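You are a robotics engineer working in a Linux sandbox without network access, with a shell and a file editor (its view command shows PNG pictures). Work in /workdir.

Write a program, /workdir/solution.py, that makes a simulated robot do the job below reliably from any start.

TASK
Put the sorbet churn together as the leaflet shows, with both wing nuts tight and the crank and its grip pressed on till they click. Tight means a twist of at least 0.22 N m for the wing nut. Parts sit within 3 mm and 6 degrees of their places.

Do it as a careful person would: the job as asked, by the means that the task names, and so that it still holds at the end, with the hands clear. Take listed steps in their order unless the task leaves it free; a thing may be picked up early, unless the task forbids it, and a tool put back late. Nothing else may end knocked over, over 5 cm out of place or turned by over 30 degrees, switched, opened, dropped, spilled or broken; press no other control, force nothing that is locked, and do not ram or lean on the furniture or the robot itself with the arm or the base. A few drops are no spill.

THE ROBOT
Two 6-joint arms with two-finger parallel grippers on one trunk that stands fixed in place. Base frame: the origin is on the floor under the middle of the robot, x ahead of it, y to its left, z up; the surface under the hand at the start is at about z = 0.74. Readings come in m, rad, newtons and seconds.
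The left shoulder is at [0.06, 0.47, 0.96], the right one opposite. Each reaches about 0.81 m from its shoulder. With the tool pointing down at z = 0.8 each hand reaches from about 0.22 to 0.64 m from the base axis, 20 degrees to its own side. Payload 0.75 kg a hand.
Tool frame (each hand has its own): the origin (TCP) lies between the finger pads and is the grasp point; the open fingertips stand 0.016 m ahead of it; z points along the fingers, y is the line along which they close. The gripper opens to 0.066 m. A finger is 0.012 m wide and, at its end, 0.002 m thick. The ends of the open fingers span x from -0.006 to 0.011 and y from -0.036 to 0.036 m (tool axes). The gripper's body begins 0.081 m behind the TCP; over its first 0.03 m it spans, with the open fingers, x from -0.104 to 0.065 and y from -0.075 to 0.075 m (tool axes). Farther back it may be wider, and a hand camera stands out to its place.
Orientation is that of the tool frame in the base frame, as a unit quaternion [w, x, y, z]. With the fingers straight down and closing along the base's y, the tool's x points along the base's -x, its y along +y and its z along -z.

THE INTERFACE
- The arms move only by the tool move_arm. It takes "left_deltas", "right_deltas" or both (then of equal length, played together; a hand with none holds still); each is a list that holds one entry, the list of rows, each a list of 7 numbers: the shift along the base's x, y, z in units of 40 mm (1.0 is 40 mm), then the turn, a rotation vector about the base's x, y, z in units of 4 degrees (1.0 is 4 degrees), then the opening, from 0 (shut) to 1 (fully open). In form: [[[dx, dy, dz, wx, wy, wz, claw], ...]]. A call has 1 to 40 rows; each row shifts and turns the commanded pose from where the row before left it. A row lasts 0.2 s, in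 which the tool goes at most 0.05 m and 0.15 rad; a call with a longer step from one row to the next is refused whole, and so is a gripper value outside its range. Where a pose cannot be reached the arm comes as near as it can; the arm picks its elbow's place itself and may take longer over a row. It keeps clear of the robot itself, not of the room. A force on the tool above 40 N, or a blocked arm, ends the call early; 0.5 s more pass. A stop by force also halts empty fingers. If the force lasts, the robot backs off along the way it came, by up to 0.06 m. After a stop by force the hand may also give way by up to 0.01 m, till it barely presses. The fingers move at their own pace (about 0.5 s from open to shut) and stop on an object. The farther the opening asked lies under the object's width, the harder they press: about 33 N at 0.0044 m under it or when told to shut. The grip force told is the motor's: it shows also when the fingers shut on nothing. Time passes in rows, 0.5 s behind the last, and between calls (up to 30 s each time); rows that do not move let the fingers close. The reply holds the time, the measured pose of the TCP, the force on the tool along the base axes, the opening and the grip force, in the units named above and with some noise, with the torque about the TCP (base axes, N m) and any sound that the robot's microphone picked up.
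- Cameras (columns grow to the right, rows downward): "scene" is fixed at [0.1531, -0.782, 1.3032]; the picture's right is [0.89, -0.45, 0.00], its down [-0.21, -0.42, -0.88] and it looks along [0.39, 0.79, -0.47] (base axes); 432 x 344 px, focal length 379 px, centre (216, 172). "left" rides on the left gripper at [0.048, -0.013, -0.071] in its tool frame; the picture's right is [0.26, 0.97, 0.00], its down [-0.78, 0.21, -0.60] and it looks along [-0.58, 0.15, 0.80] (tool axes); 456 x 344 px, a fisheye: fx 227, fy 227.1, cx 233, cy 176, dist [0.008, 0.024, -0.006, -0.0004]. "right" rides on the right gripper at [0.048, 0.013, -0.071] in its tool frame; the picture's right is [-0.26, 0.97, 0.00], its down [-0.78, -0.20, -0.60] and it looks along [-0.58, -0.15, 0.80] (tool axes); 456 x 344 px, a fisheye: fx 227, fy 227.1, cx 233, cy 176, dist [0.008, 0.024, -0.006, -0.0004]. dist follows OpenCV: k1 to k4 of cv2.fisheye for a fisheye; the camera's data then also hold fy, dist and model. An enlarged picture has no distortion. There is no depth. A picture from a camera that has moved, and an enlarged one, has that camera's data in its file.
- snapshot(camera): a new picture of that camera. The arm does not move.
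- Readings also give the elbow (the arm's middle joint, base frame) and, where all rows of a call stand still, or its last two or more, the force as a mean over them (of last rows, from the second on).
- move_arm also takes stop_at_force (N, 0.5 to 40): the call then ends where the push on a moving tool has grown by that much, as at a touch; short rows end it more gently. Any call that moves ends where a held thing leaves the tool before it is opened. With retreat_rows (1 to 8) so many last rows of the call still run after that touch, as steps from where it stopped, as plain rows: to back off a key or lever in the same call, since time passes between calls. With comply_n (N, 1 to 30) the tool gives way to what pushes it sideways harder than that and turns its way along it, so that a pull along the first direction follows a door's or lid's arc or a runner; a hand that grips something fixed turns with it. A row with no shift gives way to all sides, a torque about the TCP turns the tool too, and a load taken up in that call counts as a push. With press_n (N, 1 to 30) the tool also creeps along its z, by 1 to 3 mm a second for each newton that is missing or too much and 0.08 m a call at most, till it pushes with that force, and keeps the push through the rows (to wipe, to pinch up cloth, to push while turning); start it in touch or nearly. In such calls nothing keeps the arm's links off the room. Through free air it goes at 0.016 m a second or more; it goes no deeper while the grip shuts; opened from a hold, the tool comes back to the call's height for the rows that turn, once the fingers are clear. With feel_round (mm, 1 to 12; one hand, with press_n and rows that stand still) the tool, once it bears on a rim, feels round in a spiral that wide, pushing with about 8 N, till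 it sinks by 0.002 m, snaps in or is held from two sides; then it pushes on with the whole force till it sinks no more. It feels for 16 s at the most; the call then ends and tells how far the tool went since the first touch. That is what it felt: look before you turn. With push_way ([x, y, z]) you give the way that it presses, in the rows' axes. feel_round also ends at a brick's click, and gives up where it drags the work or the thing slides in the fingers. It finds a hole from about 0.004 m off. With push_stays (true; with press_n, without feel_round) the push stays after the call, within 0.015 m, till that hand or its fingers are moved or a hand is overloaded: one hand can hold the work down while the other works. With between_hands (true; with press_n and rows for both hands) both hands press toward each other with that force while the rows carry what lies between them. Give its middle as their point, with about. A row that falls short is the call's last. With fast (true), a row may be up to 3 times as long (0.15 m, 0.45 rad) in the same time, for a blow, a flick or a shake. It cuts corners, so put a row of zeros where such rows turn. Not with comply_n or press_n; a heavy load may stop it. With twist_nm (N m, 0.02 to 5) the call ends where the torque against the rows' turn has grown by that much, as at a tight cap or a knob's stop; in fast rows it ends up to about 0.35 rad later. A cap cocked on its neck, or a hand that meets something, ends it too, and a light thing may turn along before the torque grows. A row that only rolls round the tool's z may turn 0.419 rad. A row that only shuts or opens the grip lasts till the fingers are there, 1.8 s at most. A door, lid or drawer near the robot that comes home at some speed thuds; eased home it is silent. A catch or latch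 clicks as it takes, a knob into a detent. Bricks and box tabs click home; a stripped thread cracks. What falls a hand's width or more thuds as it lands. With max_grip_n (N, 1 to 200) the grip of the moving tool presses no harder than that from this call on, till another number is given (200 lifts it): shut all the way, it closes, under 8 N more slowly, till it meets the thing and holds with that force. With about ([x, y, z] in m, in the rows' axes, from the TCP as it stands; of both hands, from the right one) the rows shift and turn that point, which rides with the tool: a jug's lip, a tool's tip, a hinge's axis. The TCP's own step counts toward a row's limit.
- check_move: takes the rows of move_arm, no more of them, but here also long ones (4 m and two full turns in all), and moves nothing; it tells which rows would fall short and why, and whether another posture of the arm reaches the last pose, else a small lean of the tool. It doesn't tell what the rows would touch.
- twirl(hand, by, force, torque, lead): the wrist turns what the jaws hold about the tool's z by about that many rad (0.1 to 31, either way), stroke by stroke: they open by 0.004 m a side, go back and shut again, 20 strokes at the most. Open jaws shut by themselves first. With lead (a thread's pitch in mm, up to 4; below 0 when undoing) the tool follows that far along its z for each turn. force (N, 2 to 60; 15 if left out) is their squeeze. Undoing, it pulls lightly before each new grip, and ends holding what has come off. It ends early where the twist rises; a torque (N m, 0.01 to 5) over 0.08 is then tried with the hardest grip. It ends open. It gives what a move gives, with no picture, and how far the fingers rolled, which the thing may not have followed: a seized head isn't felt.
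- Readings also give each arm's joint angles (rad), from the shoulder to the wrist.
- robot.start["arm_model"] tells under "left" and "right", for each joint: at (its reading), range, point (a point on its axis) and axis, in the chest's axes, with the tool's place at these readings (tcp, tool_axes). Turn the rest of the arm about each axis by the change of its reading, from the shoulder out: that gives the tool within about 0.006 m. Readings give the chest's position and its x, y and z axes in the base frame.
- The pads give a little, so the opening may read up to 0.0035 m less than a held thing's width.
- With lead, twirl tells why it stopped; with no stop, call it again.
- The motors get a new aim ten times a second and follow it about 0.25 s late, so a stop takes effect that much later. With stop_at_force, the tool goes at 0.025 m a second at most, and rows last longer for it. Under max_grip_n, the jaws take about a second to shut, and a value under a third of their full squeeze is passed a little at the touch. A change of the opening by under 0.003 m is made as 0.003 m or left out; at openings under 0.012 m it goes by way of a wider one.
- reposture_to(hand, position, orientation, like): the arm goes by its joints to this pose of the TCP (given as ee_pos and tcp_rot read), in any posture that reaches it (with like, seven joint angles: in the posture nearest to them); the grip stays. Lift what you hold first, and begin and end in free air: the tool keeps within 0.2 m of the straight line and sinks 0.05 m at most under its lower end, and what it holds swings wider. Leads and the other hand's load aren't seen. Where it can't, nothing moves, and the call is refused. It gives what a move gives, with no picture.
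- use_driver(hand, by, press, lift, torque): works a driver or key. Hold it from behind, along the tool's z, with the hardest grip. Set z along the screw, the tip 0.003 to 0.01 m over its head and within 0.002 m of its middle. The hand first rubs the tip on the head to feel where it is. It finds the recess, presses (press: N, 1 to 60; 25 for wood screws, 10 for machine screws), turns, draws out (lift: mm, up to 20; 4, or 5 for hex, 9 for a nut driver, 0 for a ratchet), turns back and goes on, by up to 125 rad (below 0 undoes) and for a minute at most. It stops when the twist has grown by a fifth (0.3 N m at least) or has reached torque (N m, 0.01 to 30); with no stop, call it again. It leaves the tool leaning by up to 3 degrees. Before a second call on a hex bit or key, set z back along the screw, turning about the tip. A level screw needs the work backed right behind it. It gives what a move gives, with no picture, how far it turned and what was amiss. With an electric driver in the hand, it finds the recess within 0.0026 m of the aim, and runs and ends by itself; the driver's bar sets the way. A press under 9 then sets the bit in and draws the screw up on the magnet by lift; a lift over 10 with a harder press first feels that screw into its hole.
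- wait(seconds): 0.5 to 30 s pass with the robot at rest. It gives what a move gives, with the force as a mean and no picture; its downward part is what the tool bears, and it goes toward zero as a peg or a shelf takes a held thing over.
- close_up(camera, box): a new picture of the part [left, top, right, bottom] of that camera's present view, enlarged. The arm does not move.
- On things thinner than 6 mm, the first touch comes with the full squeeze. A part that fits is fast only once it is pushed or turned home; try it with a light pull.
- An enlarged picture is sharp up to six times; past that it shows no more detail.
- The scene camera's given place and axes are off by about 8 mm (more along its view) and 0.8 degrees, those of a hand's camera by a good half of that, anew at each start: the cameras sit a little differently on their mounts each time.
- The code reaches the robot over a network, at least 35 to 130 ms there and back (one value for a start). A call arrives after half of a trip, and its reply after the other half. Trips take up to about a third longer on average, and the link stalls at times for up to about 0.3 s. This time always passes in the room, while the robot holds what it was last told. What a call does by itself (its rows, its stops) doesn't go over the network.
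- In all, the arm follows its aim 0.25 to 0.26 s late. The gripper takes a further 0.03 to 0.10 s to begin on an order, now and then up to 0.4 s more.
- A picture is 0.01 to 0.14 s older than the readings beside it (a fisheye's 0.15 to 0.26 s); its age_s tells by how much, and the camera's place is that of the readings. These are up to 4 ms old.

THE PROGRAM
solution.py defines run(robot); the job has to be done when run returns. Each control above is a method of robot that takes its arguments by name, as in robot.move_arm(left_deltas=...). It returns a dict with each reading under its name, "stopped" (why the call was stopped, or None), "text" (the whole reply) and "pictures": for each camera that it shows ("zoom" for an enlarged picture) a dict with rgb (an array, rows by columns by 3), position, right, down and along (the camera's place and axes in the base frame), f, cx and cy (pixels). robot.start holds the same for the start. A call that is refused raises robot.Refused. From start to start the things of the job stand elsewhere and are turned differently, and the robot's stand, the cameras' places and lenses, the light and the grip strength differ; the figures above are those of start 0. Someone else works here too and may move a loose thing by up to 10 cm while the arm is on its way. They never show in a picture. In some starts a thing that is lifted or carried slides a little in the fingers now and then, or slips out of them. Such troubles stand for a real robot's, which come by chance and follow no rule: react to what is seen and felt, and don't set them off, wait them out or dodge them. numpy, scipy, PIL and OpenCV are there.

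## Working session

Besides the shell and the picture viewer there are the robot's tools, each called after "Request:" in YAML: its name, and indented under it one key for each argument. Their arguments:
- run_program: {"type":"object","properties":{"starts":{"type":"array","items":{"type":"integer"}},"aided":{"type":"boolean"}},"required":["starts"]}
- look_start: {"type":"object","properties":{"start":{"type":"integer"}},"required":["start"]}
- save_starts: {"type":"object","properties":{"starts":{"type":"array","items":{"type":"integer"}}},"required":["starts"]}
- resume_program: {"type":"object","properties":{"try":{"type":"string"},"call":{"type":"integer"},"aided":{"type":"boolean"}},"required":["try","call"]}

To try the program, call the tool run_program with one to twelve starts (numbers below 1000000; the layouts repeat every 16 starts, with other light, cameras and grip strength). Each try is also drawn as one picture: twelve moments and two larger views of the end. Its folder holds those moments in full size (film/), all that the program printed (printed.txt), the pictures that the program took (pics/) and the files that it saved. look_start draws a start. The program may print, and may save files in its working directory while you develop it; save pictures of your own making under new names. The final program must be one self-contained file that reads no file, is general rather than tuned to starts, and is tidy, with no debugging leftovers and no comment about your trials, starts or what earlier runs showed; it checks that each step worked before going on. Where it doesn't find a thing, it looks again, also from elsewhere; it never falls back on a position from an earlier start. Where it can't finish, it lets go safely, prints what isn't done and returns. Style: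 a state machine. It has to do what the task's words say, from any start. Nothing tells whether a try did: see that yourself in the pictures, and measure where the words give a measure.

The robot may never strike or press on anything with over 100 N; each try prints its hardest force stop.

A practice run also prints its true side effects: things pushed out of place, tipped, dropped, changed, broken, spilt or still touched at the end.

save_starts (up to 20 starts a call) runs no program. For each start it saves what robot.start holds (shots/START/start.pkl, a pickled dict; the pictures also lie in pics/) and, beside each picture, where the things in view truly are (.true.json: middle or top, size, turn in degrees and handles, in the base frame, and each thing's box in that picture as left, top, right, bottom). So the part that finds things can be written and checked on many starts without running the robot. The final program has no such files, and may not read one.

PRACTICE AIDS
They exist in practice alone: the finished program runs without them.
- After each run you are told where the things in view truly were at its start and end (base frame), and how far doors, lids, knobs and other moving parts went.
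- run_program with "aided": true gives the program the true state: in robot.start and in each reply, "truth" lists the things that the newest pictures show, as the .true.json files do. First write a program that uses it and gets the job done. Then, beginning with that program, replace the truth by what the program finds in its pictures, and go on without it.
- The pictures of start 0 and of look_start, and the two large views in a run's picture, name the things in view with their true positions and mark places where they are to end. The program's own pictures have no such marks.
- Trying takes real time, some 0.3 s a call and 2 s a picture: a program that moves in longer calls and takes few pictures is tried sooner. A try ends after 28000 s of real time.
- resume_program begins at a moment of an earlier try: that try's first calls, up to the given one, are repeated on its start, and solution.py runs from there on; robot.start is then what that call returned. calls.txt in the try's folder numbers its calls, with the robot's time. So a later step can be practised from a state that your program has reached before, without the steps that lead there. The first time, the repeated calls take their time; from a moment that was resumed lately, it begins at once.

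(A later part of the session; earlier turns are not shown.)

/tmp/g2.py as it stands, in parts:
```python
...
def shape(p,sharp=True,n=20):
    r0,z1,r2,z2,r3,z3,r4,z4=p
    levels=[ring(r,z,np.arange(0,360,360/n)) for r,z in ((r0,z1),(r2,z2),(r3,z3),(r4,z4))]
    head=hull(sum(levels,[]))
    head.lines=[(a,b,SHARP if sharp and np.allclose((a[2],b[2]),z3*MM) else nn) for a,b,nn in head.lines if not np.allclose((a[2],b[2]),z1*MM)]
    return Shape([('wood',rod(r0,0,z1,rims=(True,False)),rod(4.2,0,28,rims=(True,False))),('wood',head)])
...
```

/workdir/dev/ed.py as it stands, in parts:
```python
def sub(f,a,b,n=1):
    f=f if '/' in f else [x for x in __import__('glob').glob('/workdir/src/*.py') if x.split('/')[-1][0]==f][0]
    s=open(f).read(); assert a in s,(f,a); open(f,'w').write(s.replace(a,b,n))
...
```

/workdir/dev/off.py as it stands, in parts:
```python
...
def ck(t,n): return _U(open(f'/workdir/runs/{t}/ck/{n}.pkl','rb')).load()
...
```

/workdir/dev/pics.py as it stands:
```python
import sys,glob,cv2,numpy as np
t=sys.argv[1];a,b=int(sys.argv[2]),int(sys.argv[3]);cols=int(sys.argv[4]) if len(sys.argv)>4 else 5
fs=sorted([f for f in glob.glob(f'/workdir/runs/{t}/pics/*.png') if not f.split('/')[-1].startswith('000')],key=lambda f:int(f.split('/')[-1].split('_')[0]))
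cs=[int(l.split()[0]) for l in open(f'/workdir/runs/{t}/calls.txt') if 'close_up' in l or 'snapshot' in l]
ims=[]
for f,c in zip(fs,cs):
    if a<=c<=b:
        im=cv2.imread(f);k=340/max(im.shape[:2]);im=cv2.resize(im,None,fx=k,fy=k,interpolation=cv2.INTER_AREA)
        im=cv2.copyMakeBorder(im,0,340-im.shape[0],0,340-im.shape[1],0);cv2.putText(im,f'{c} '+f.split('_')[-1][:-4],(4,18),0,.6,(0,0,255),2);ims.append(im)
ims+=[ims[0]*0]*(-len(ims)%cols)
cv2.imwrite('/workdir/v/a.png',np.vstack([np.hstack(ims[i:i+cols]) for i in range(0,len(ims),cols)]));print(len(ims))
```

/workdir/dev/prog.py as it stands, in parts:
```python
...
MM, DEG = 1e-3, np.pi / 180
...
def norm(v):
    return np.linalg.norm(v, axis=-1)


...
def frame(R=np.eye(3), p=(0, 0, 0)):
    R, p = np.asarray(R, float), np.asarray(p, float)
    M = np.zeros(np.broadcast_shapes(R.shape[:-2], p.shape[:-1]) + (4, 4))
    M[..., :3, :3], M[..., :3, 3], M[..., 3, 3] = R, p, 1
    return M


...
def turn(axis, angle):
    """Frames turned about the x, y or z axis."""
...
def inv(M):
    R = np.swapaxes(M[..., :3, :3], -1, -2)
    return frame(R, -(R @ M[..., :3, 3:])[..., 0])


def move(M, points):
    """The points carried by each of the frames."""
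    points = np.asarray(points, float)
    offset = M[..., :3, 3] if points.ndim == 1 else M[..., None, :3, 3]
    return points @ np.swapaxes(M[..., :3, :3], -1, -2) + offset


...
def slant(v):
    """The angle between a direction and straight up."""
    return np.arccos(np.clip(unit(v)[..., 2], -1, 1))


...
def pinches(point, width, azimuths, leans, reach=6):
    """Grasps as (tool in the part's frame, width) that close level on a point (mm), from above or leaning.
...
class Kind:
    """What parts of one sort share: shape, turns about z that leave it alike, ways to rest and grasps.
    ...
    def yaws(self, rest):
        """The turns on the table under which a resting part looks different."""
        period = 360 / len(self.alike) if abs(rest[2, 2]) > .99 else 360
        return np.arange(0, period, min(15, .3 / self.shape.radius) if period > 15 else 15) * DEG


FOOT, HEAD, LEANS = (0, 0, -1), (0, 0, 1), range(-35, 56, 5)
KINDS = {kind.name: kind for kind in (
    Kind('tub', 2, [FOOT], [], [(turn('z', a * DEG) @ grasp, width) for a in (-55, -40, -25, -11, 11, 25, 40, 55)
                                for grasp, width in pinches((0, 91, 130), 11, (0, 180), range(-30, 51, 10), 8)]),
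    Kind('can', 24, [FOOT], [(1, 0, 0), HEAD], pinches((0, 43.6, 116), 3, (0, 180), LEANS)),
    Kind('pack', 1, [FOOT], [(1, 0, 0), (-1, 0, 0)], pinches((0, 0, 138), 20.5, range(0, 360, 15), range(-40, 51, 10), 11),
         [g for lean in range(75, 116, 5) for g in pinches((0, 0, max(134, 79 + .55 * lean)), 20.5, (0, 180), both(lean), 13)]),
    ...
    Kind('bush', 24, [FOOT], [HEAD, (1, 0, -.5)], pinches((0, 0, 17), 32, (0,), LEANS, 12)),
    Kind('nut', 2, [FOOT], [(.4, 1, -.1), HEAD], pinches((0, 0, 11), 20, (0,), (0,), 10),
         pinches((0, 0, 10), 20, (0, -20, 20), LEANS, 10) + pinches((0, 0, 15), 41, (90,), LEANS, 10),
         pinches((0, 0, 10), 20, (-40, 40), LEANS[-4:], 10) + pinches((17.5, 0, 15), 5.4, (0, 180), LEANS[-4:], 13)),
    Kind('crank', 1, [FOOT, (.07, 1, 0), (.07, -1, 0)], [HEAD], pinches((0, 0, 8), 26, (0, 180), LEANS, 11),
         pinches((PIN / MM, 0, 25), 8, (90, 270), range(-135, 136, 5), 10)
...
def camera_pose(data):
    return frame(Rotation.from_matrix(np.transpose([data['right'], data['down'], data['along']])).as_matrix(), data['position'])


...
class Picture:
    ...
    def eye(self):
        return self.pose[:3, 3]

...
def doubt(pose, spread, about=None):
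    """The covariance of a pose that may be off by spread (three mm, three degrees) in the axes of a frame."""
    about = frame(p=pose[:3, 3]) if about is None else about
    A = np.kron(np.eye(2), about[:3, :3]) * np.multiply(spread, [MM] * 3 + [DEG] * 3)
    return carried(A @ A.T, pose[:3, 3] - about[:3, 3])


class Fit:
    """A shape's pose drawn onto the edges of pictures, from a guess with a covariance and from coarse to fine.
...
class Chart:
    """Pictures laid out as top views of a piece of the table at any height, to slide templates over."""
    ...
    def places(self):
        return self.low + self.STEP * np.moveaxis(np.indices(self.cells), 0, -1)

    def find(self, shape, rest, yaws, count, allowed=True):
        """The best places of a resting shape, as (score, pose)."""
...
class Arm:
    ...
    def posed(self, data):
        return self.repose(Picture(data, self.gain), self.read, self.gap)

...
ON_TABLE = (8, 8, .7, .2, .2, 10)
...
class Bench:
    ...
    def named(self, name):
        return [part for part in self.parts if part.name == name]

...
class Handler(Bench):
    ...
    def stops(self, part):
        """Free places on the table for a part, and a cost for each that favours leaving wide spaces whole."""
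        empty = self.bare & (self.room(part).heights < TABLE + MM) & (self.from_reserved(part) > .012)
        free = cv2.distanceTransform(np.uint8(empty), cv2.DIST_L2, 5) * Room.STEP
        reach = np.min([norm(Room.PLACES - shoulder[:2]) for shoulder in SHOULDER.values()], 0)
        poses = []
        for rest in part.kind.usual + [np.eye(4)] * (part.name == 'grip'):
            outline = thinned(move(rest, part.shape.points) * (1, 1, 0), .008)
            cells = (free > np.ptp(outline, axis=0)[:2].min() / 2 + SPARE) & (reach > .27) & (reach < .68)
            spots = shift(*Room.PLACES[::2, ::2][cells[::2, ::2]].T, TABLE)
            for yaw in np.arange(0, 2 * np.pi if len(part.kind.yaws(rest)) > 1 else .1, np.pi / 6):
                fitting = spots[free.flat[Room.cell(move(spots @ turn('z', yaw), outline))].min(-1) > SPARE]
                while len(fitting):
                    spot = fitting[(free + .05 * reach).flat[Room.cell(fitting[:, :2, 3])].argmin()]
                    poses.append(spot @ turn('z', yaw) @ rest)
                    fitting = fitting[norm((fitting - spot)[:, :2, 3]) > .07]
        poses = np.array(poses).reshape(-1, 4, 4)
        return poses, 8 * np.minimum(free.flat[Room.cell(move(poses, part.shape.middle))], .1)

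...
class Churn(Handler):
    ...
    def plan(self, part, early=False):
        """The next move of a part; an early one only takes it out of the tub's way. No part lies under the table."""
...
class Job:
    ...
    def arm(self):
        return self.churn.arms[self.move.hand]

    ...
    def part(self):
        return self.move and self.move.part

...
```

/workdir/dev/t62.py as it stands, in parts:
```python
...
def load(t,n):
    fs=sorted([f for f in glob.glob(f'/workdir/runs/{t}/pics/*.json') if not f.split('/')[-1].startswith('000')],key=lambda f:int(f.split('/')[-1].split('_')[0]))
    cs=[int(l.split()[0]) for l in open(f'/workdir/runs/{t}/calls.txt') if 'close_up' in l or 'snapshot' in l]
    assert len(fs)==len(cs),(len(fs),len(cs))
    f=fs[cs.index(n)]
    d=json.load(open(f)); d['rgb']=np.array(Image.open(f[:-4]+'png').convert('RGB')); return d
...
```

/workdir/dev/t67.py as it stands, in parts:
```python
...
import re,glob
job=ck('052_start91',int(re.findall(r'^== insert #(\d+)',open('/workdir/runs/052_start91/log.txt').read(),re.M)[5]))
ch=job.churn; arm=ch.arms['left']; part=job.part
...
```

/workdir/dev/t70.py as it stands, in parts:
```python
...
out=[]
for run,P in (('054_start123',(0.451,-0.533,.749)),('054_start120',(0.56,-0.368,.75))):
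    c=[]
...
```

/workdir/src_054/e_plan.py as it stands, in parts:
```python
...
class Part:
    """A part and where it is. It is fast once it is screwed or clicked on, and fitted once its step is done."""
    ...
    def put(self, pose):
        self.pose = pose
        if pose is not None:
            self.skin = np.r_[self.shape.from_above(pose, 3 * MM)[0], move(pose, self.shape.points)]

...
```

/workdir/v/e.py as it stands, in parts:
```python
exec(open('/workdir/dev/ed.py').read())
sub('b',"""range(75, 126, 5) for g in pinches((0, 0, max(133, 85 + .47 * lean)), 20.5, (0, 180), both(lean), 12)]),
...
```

View /workdir/v/a.png

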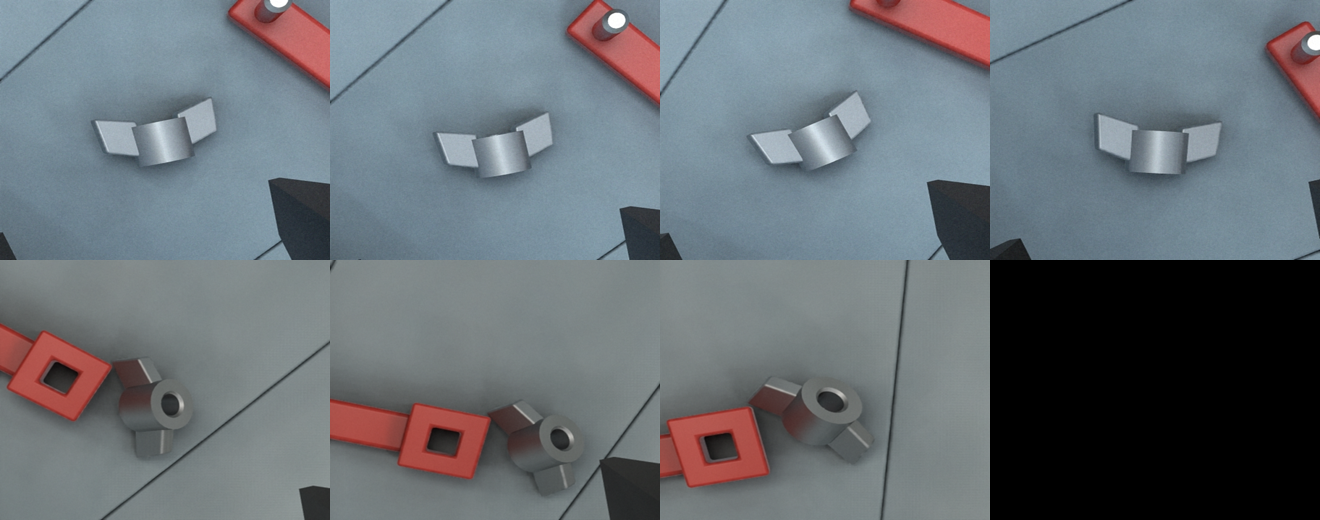

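View /workdir/runs/054_start123/film.png

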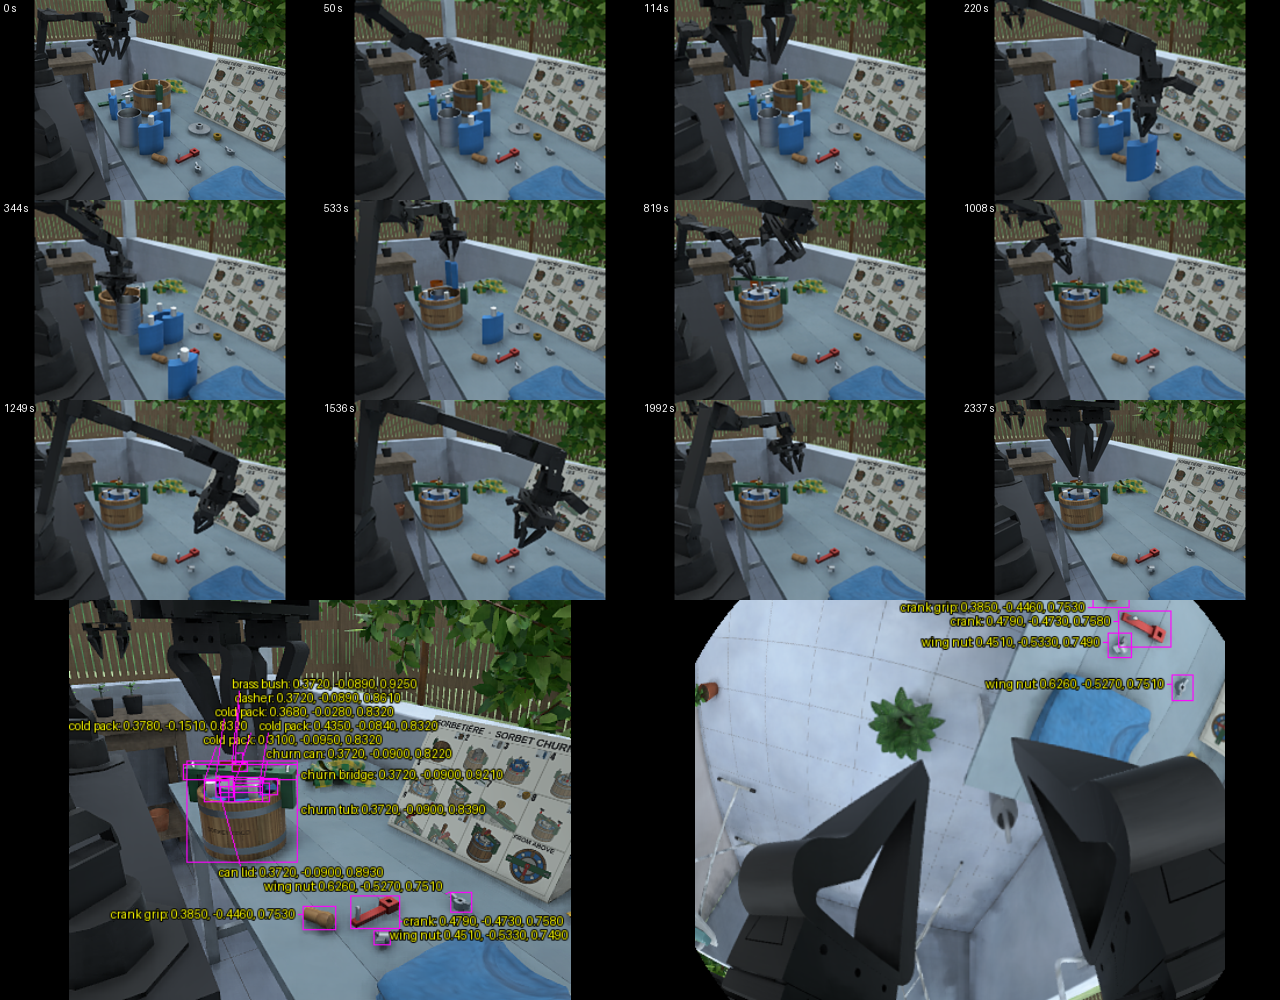

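```bash
cd /workdir; cat dev/t62.py | head -40; sed -n '/^Move = /,$p' src/e_plan.py; sed -n '/    def plan(/,/    def insert/p' src/h_churn.py | head -120; cat dev/t65.py | head -40; tail -22 runs/054_start121/calls.txt
```

```text
exec(open('/workdir/dev/off.py').read())
import json,re,glob,copy
from PIL import Image
NEW=Churn.views
ns={}; exec(''.join(open(f).read() for f in sorted(glob.glob('/workdir/src_052/*.py'))),ns)
import types
OLD=types.FunctionType(ns['Churn'].views.__code__,globals())
def load(t,n):
    fs=sorted([f for f in glob.glob(f'/workdir/runs/{t}/pics/*.json') if not f.split('/')[-1].startswith('000')],key=lambda f:int(f.split('/')[-1].split('_')[0]))
    cs=[int(l.split()[0]) for l in open(f'/workdir/runs/{t}/calls.txt') if 'close_up' in l or 'snapshot' in l]
    assert len(fs)==len(cs),(len(fs),len(cs))
    f=fs[cs.index(n)]
    d=json.load(open(f)); d['rgb']=np.array(Image.open(f[:-4]+'png').convert('RGB')); return d
def case(t,calls):
    log=open(f'/workdir/runs/{t}/log.txt').read()
    c=max(int(m) for m in re.findall(r'^== insert #(\d+)',log,re.M) if int(m)<calls[0][0])
    for name,V in(('old',OLD),('new',NEW)):
        job=ck(t,c); ch=job.churn; Churn.views=V
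        for pair in calls:
            for arm,n in zip(ch.arms.values(),pair):
                d=load(t,n); arm.read=camera_pose(d)@inv(arm.calibration.told_mount)
                arm.look=(lambda a,d: lambda p=None: a.posed(d))(arm,d)
            ok=ch.gauge_load(job.arm); p=job.arm.tool@job.arm.load.pose
            print(t,name,pair,job.arm.hand,ok,'pos',p[:3,3]/MM,'up',p[:2,2]/DEG,'seat',fmt(offset(ch.nearest_seat(job.part,p),p))[:3],flush=True)
if __name__=='__main__':
    t=sys.argv[1]; case(t,[tuple(map(int,a.split(','))) for a in sys.argv[2:]])
Move = collections.namedtuple('Move', 'cost part hand grasp width pose is_goal')


def grasp_costs(room, kind, poses, rise, wanted=True):
    """For each pose of a part, each hand and each grasp: the least cost over the part's like turns, and that turn."""
    costs = np.full((len(poses), len(HANDS), len(kind.grasps), len(kind.alike)), np.inf)
    wanted = np.broadcast_to(wanted, costs.shape[1:3])
    for (h, hand), width in itertools.product(enumerate(HANDS), np.unique(kind.widths)):
        g = np.flatnonzero(wanted[h] & (kind.widths == width))
        for k in np.array_split(np.arange(len(poses)), len(poses) * len(g) * len(kind.alike) // 20000 + 1):
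            tools = poses[k, None, None] @ kind.alike @ kind.grasps[g, None]
            level = (abs(tools[..., 2, 1]) < .25) & (tools[..., 2, 2] < -.3)
            cost = np.full(level.shape, np.inf)
            cost[level] = room.cost(hand, tools[level], width + OPENING, rise)
            costs[k[:, None], h, g] = cost + 2 * REGRASP * kind.poor[g, None]
    return costs.min(-1), costs.argmin(-1)


def cheapest_move(part, lift, goals, rise, stops, rooms, must_stop):
    """The first of the moves that bring a part to one of its goals, by way of stops on the table if need be.

    The rooms are those round the part, the stops and the goals.
    """
    kind, (room, stop_room, goal_room) = part.kind, rooms
    take, take_turn = (a[0] for a in grasp_costs(room, kind, part.pose[None], lift))
    for hand, tool in part.failed:
        near = norm(offset(tool, part.pose @ kind.alike[take_turn] @ kind.grasps) * (30, 30, 30, 2, 2, 2)) < 1
        take[HANDS.index(hand)] += 2 * near[HANDS.index(hand)]
    if part.has_fallen:
        h, g = np.unravel_index(take.argmin(), take.shape)
        return Move(take.min() + REGRASP, part, HANDS[h], kind.grasps[g], kind.widths[g], part.pose, False)
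    ends, turns = grasp_costs(goal_room, kind, goals, rise, kind.fitting)
    if kind.swings:
        ends[:] = ends.min(-1, keepdims=True)
    direct, poses, first = ends.min(0), goals, ends + (np.inf if must_stop else 0)
    if (take + first).min() > 1.5 * REGRASP and np.isfinite(take).any() and not kind.swings:
        places, waste = stops()
        for wanted in (np.isfinite(take) | np.isfinite(direct), True):
            via, via_turns = grasp_costs(stop_room, kind, places, HOVER, wanted)
            onward = direct
            for _ in range(3):
                stopping = via + (REGRASP + waste + (via + onward).min((1, 2)))[:, None, None]
                onward = np.minimum(direct, stopping.min(0, initial=np.inf))
            if (take + stopping).min(initial=np.inf) < 4 * REGRASP:
                break
        poses, first, turns = np.r_[goals, places], np.r_[first, stopping], np.r_[turns, via_turns]
    total = take + first
    p, h, g = np.unravel_index(total.argmin(), total.shape)
    start_turn = kind.alike[take_turn[h, g]]
    return Move(total.min(), part, HANDS[h], start_turn @ kind.grasps[g], kind.widths[g],
                poses[p] @ kind.alike[turns[p, h, g]] @ inv(start_turn), p < len(goals))
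    def plan(self, part, early=False):
        """The next move of a part; an early one only takes it out of the tub's way. No part lies under the table."""
        part.put(raised(part.pose, max(TABLE - part.skin[:, 2].min(), 0)))
        room = stop_room = goal_room = self.room(part)
        tub = self.tub.pose
        if early:
            tub = self.tub_goal()
            stop_room, goal_room = Room(self.arms, room.heights, self.ghosts()), Room(self.arms, self.ground, self.ghosts(0))
        return cheapest_move(part, self.lift(part), self.seats(part, tub), SEATS[part.name].entry * MM + CLEAR,
                             lambda: self.stops(part), (room, stop_room, goal_room), early)

    def watch(self, arm):
        """Takes the idle arm to where its camera sees the churn from the side."""
        tub, q = self.posts.get(arm.hand, (None, None))
        if tub is None or norm((tub - self.tub.pose)[:3, 3]) > .02:
            target, side = move(self.tub.pose, (0, 0, .18)), np.array([-.2, -SIDE[arm.hand], .7])
            tall = Room(self.arms, self.room().heights, [move(self.tub.pose, lattice(both(130), both(130), (290, 300), 4))])
            q, stray = tall.vantages(arm, target, .42, side, .15, self.rng)
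            q = q[(stray + .3 * norm(q[:, 3:] - (0, 1, 0))).argmin()]
            self.posts[arm.hand] = self.tub.pose, q
        if abs(arm.q - q).max() > .06:
            self.travel(arm, q)

    def hover(self, arm, tool):
        """Brings one hand to a pose over the churn, and the other to where it watches."""
        other = self.other(arm)
        if SIDE[arm.hand] * (arm.tool - tool)[1, 3] > .08:
            self.park(other)
        else:
            self.watch(other)
        self.travel(arm, inverse(arm.hand, tool))
        self.watch(other)

    def views(self, points, part, pose):
        """Both cameras' pictures of the points, each tied to the churn by what it shows of it beside a part at pose.

        The camera of a hand that holds the part may show little else; its picture then counts as far as the arm is known.
        """
        built, whole = self.built(part)
        near = move(self.tub.pose, whole.points)
        away = norm(near - points.mean(0))
        near, pictures, tied = near[away < away.min() + .06], [], False
        spread = doubt(self.tub.pose, RELATIVE, frame(p=near.mean(0)))
        for arm in self.arms.values():
            picture, other, best = arm.look(np.r_[points, near]), self.other(arm), None
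            picture.fingers += fingers(other.tool, other.gap) + [(BODY, other.tool)]
            for coarse in (3 * MM, 6 * MM):
                fit = Fit(whole, self.tub.pose, spread, [picture], self.others(part, *built) + [(part.shape, pose)], coarse)
                least = best.quality if best else .15 if arm.load else .25
                if abs(offset(self.tub.pose, fit.pose)[5]) < 1.5 * DEG and fit.quality > least:
                    best = fit
                if fit.quality > .4:
                    break
            picture.slack = carried(spread, picture.eye - self.tub.pose[:3, 3])
            if best:
                picture.anchor(self.tub.pose, best)
                tied = tied or best.quality > .25
            if best or arm.load:
                pictures.append(picture)
        if not tied:
            raise Lost(self.tub)
        return pictures

    def gauge_load(self, arm, deep=False):
        """Measures the held part against the churn, and anew what it is to slide over; tells whether it was seen."""
        load, tool = arm.load, arm.tool
        part, guess = load.part, tool @ load.pose
        pictures = self.views(move(guess, part.shape.points), part, guess)
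        if deep:
            pose = self.measure(part, [[guess]], ROOMY[part.name], pictures)
        else:
            pose = self.measure(part, load.guesses(tool, 15), (2, 2, 2, 2, 3, 3), pictures, tool)
        if pose is None:
            return False
        load.pose = inv(tool) @ pose
        for guide in self.named(SEATS[part.name].guide):
            self.gauge_guide(guide, pictures, part.name == 'crank' and part.tries > 1)
        return True

    def gauge_guide(self, guide, pictures, in_doubt=False):
        """Measures what a part is to slide over.

        The dasher's shaft may be hidden; it stands in the middle of the bush. Its turn hardly shows, and is sought
        anew only if that is in doubt.
        """
        bush, shaft = self.named('bush')[0], guide.name == 'dasher'
        tilt = .15 if shaft and bush.fitted else 1
        if shaft and bush.fitted:
            guide.put(frame(flat(guide.pose)[:3, :3], (*bush.pose[:2, 3], guide.pose[2, 3])))
        rounds = self.likely(guide)
        if shaft:
            rounds = [np.concatenate(rounds[:1 + in_doubt])]
        pose = self.measure(guide, rounds, (.5, .5, .5, tilt, tilt, 2), pictures, least=.22 if shaft else None)
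        if pose is not None:
            guide.put(pose)
        elif not shaft:
            raise Lost(guide)

    def height(self, arm, goal):
        """How far the held part is over a pose."""
        return (arm.tool @ arm.load.pose - goal)[2, 3]

    def way_in(self, part, goal):
        """The poses by which a part goes down to its seat. The first is just over where it enters.

        The lid and the bush first follow the dasher's shaft, which may lean, and then draw it to the middle.
        """
        seat = SEATS[part.name]
        poses = raised(goal, np.array([seat.entry + 5, *seat.stations]) * MM)
        if part.name in ('lid', 'bush'):
            shaft = self.named('dasher')[0].pose
            poses[:4, :2, 3] = move(shaft, np.outer(poses[:4, 2, 3] - shaft[2, 3], UP))[:, :2]
        return poses

    def line_up(self, arm, goal):
        """Brings the held part, by sight, to just over where it enters. Returns its seat as last measured."""
        load = arm.load
        self.hover(arm, raised(self.way_in(load.part, goal)[0] @ inv(load.pose), CLEAR))
        if load.part.name == 'nut':
            for angle in np.array(both(2.9)) * (1 if arm.wrist() > 0 else -1):
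exec(open('/workdir/dev/off.py').read())
import re,time
Part.berth=8*MM
for t,(x,y,a) in (('052_start92',(.51,-.548,-120)),('051_start76',(.51,-.548,-120)),('052_start92',(.51,-.548,60)),('052_start92',(.40,-.505,0)),('052_start92',(.40,-.505,90)),('052_start92',(.497,-.60,90)),('052_start92',(.61,-.3,100))):
    log=open(f'/workdir/runs/{t}/log.txt').read()
    n=int(re.findall(r'^== pick grip.*#(\d+)',log,re.M)[0])
    job=ck(t,n); ch=job.churn; g=ch.named('grip')[0]
    rest=g.kind.rests[0]
    pose=turn('z',(a+180)*DEG-heading(rest[:,2]))@rest
    pose=shift(x,y,TABLE)@shift(*-move(pose,g.shape.middle)*(1,1,0))@pose
    g.put(pose)
    for k in range(5):
        t0=time.time(); m=ch.plan(g)
        print(t,x,y,a,k,round(m.cost,1),m.is_goal,'width',m.width,'lean',round(slant(-(g.pose@m.grasp)[:3,2])/DEG),m.pose[:2,3]/MM,round(time.time()-t0,1),flush=True)
        if m.cost<np.inf: break
        ch.look_over(g)
165 273.3 s snapshot
166 275.5 s move_arm
167 277.4 s move_arm
168 280.1 s move_arm
169 281.3 s wait
170 281.4 s snapshot
171 283.6 s move_arm
172 284.7 s wait
173 284.9 s snapshot
174 285.2 s snapshot
175 285.4 s snapshot
176 285.7 s snapshot
177 286.0 s snapshot
178 287.8 s move_arm
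179 289.4 s move_arm
180 291.0 s move_arm
181 292.7 s move_arm
182 294.3 s move_arm
183 296.2 s move_arm
184 298.0 s move_arm
185 299.0 s move_arm
186 304.9 s move_arm
```

View /workdir/runs/054_start121/film.png

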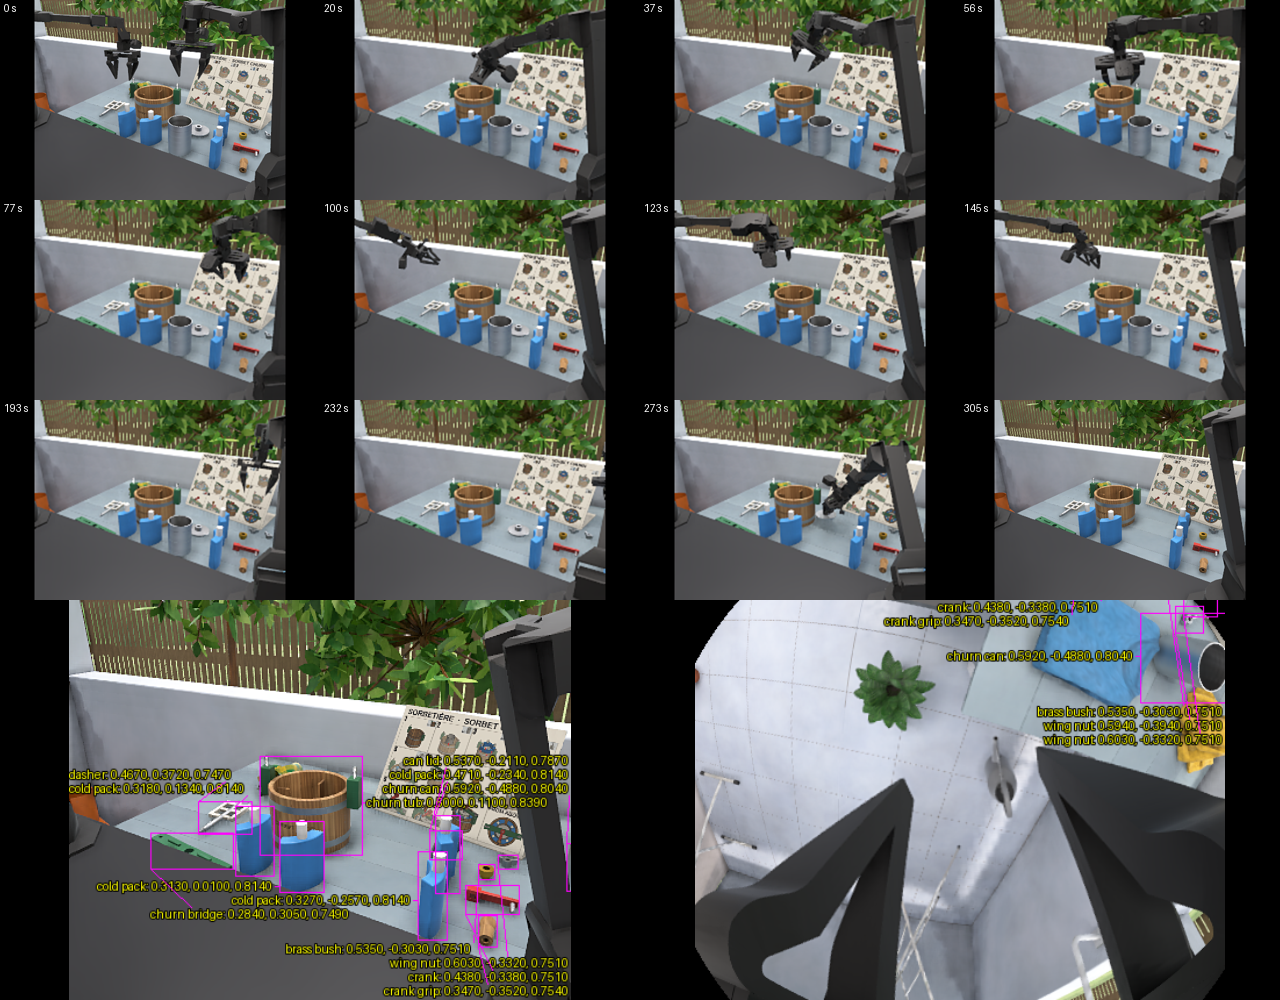

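```bash
cd /workdir; grep -n -A8 "def has_fallen" src/e_plan.py; python3 - <<'E'
exec(open('/workdir/dev/ed.py').read())
sub('b',"""    Kind('nut', 2, [FOOT], [(.4, 1, -.1), HEAD], pinches""","""    Kind('nut', 2, [FOOT], [(0, 1, 0), (.4, 1, -.1), (-.4, 1, -.1), (0, .6, .8), HEAD], pinches""")
sub('b',"""+ pinches((17.5, 0, 15), 5.4, (0, 180), LEANS[-4:], 13)),""","""+ pinches((17.5, 0, 15), 5.4, (0, 180), LEANS[-4:], 13)
         + pinches((0, 0, 15), 41, (90, 270), range(40, 171, 5), 12) + pinches((0, 0, 15), 40, (70, 110, 250, 290), LEANS[-4:], 12)),""")
sub('g',"""        for rest in part.kind.usual + [np.eye(4)] * (part.name == 'grip'):""","""        halfway = part.name == 'grip' or part.name == 'nut' and part.pose[2, 2] < -.3
        for rest in part.kind.rests[:len(part.kind.usual) + halfway]:""")
E
python3 build.py; cat > dev/t71.py <<'E'
exec(open('/workdir/dev/off.py').read())
import json,re,time
from PIL import Image
Part.berth=8*MM
print(np.round(KINDS['grip'].rests[1],4))
for r in KINDS['nut'].rests: print(np.round(r[2,:3],2), np.round(move(r,KINDS['nut'].shape.middle),4))
for t,run,fs,P in (('052_start91','054_start123',(1343,1413),(0.451,-0.533,.749)),('052_start88','054_start120',(1211,1278),(0.56,-0.368,.75))):
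    log=open(f'/workdir/runs/{t}/log.txt').read()
    n=int(re.findall(r'^== pick nut.*#(\d+)',log,re.M)[0])
    job=ck(t,n); ch=job.churn; arm=ch.arms['right']; kind=KINDS['nut']; g=ch.named('nut')[0]; g.kind=kind
    for f in fs:
        d=json.load(open(f'runs/{run}/pics/{f}_zoom.json')); d['rgb']=np.array(Image.open(f'runs/{run}/pics/{f}_zoom.png').convert('RGB'))
        arm.read=camera_pose(d)@inv(arm.calibration.told_mount); pic=arm.posed(d); place=np.array(P)
        chart=Chart([pic],place[:2]-.07,place[:2]+.07); fits=[]
        for k,rest in enumerate(kind.rests):
            for _,pose in chart.find(kind.shape,rest,kind.yaws(rest),1,norm(chart.places()-place[:2])<.035):
                spot=frame(p=(pose@inv(rest))[:3,3])
                for guess in (pose,spot@turn('z',np.pi)@inv(spot)@pose):
                    fit=Fit(kind.shape,guess,doubt(guess,ON_TABLE),[pic],[]); fits.append((fit.quality,k,fit))
        print(run,f,[(k,round(q,2)) for q,k,_ in fits],flush=True)
    g.put(max(fits,key=lambda a:a[0])[2].pose)
    for k in range(3):
        t0=time.time(); m=ch.plan(g)
        print(' plan',round(m.cost,1),m.is_goal,'width',m.width,'lean',round(slant(-(g.pose@m.grasp)[:3,2])/DEG),round(slant(-(m.pose@m.grasp)[:3,2])/DEG),m.pose[:2,3]/MM,m.pose[2,:3],round(time.time()-t0,1),flush=True)
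        if m.is_goal or m.cost==np.inf: break
        g.put(m.pose)
E
(timeout 45 python3 dev/t71.py &  python3 dev/pics.py 054_start121 158 177 4; wait)
```

```text
56:    def has_fallen(self):
57-        """Whether it is a pack that lies on its side. That is hung from its cap and stood up before anything else."""
58-        return self.name == 'pack' and self.pose[2, 2] < .5
59-
60-    @property
61-    def hangs(self):
62-        """Whether it is left to swing upright in the fingers when it is lifted."""
63-        return self.kind.swings or self.has_fallen
64-
2508 lines
8
[[1. 0. 0. 0.]
 [0. 1. 0. 0.]
 [0. 0. 1. 0.]
 [0. 0. 0. 1.]]
[0. 0. 1.] [0. 0. 0.]
[ 0.1 -1.   0. ] [ 0. -0.  0.]
[-0.4 -0.9  0.1] [-0. -0.  0.]
[ 0.4 -0.9  0.1] [ 0. -0.  0.]
[ 0.  -0.6 -0.8] [0. 0. 0.]
[-0.  0. -1.] [-0.  0.  0.]
054_start123 1343 [(0, np.float64(0.12)), (0, np.float64(0.12)), (1, np.float64(0.52)), (1, np.float64(0.19)), (2, np.float64(0.35)), (2, np.float64(0.09)), (3, np.float64(0.26)), (3, np.float64(0.13)), (4, np.float64(0.13)), (4, np.float64(0.18)), (5, np.float64(0.12)), (5, np.float64(0.11))]
054_start123 1413 [(0, np.float64(0.13)), (0, np.float64(0.11)), (1, np.float64(0.53)), (1, np.float64(0.19)), (2, np.float64(0.37)), (2, np.float64(0.11)), (3, np.float64(0.26)), (3, np.float64(0.13)), (4, np.float64(0.09)), (4, np.float64(0.06)), (5, np.float64(0.11)), (5, np.float64(0.11))]
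 plan inf True width 0.02 lean 90 0 [ 447.2 -166. ] [0. 0. 1.] 9.6
054_start120 1211 [(0, np.float64(0.09)), (0, np.float64(0.08)), (1, np.float64(0.18)), (1, np.float64(0.1)), (2, np.float64(0.06)), (2, np.float64(0.05)), (3, np.float64(0.12)), (3, np.float64(0.09)), (4, np.float64(0.1)), (4, np.float64(0.07)), (5, np.float64(0.05)), (5, np.float64(0.06))]
054_start120 1278 [(0, np.float64(0.1)), (0, np.float64(0.1)), (1, np.float64(0.19)), (1, np.float64(0.09)), (2, np.float64(0.16)), (2, np.float64(0.06)), (3, np.float64(0.16)), (3, np.float64(0.09)), (4, np.float64(0.07)), (4, np.float64(0.05)), (5, np.float64(0.11)), (5, np.float64(0.11))]
 plan 6.5 False width 0.041 lean 45 45 [ 562. -342.] [0. 0. 1.] 1.0
 plan 0.0 True width 0.02 lean 0 0 [ 456.6 -168.5] [0. 0. 1.] 0.1
```

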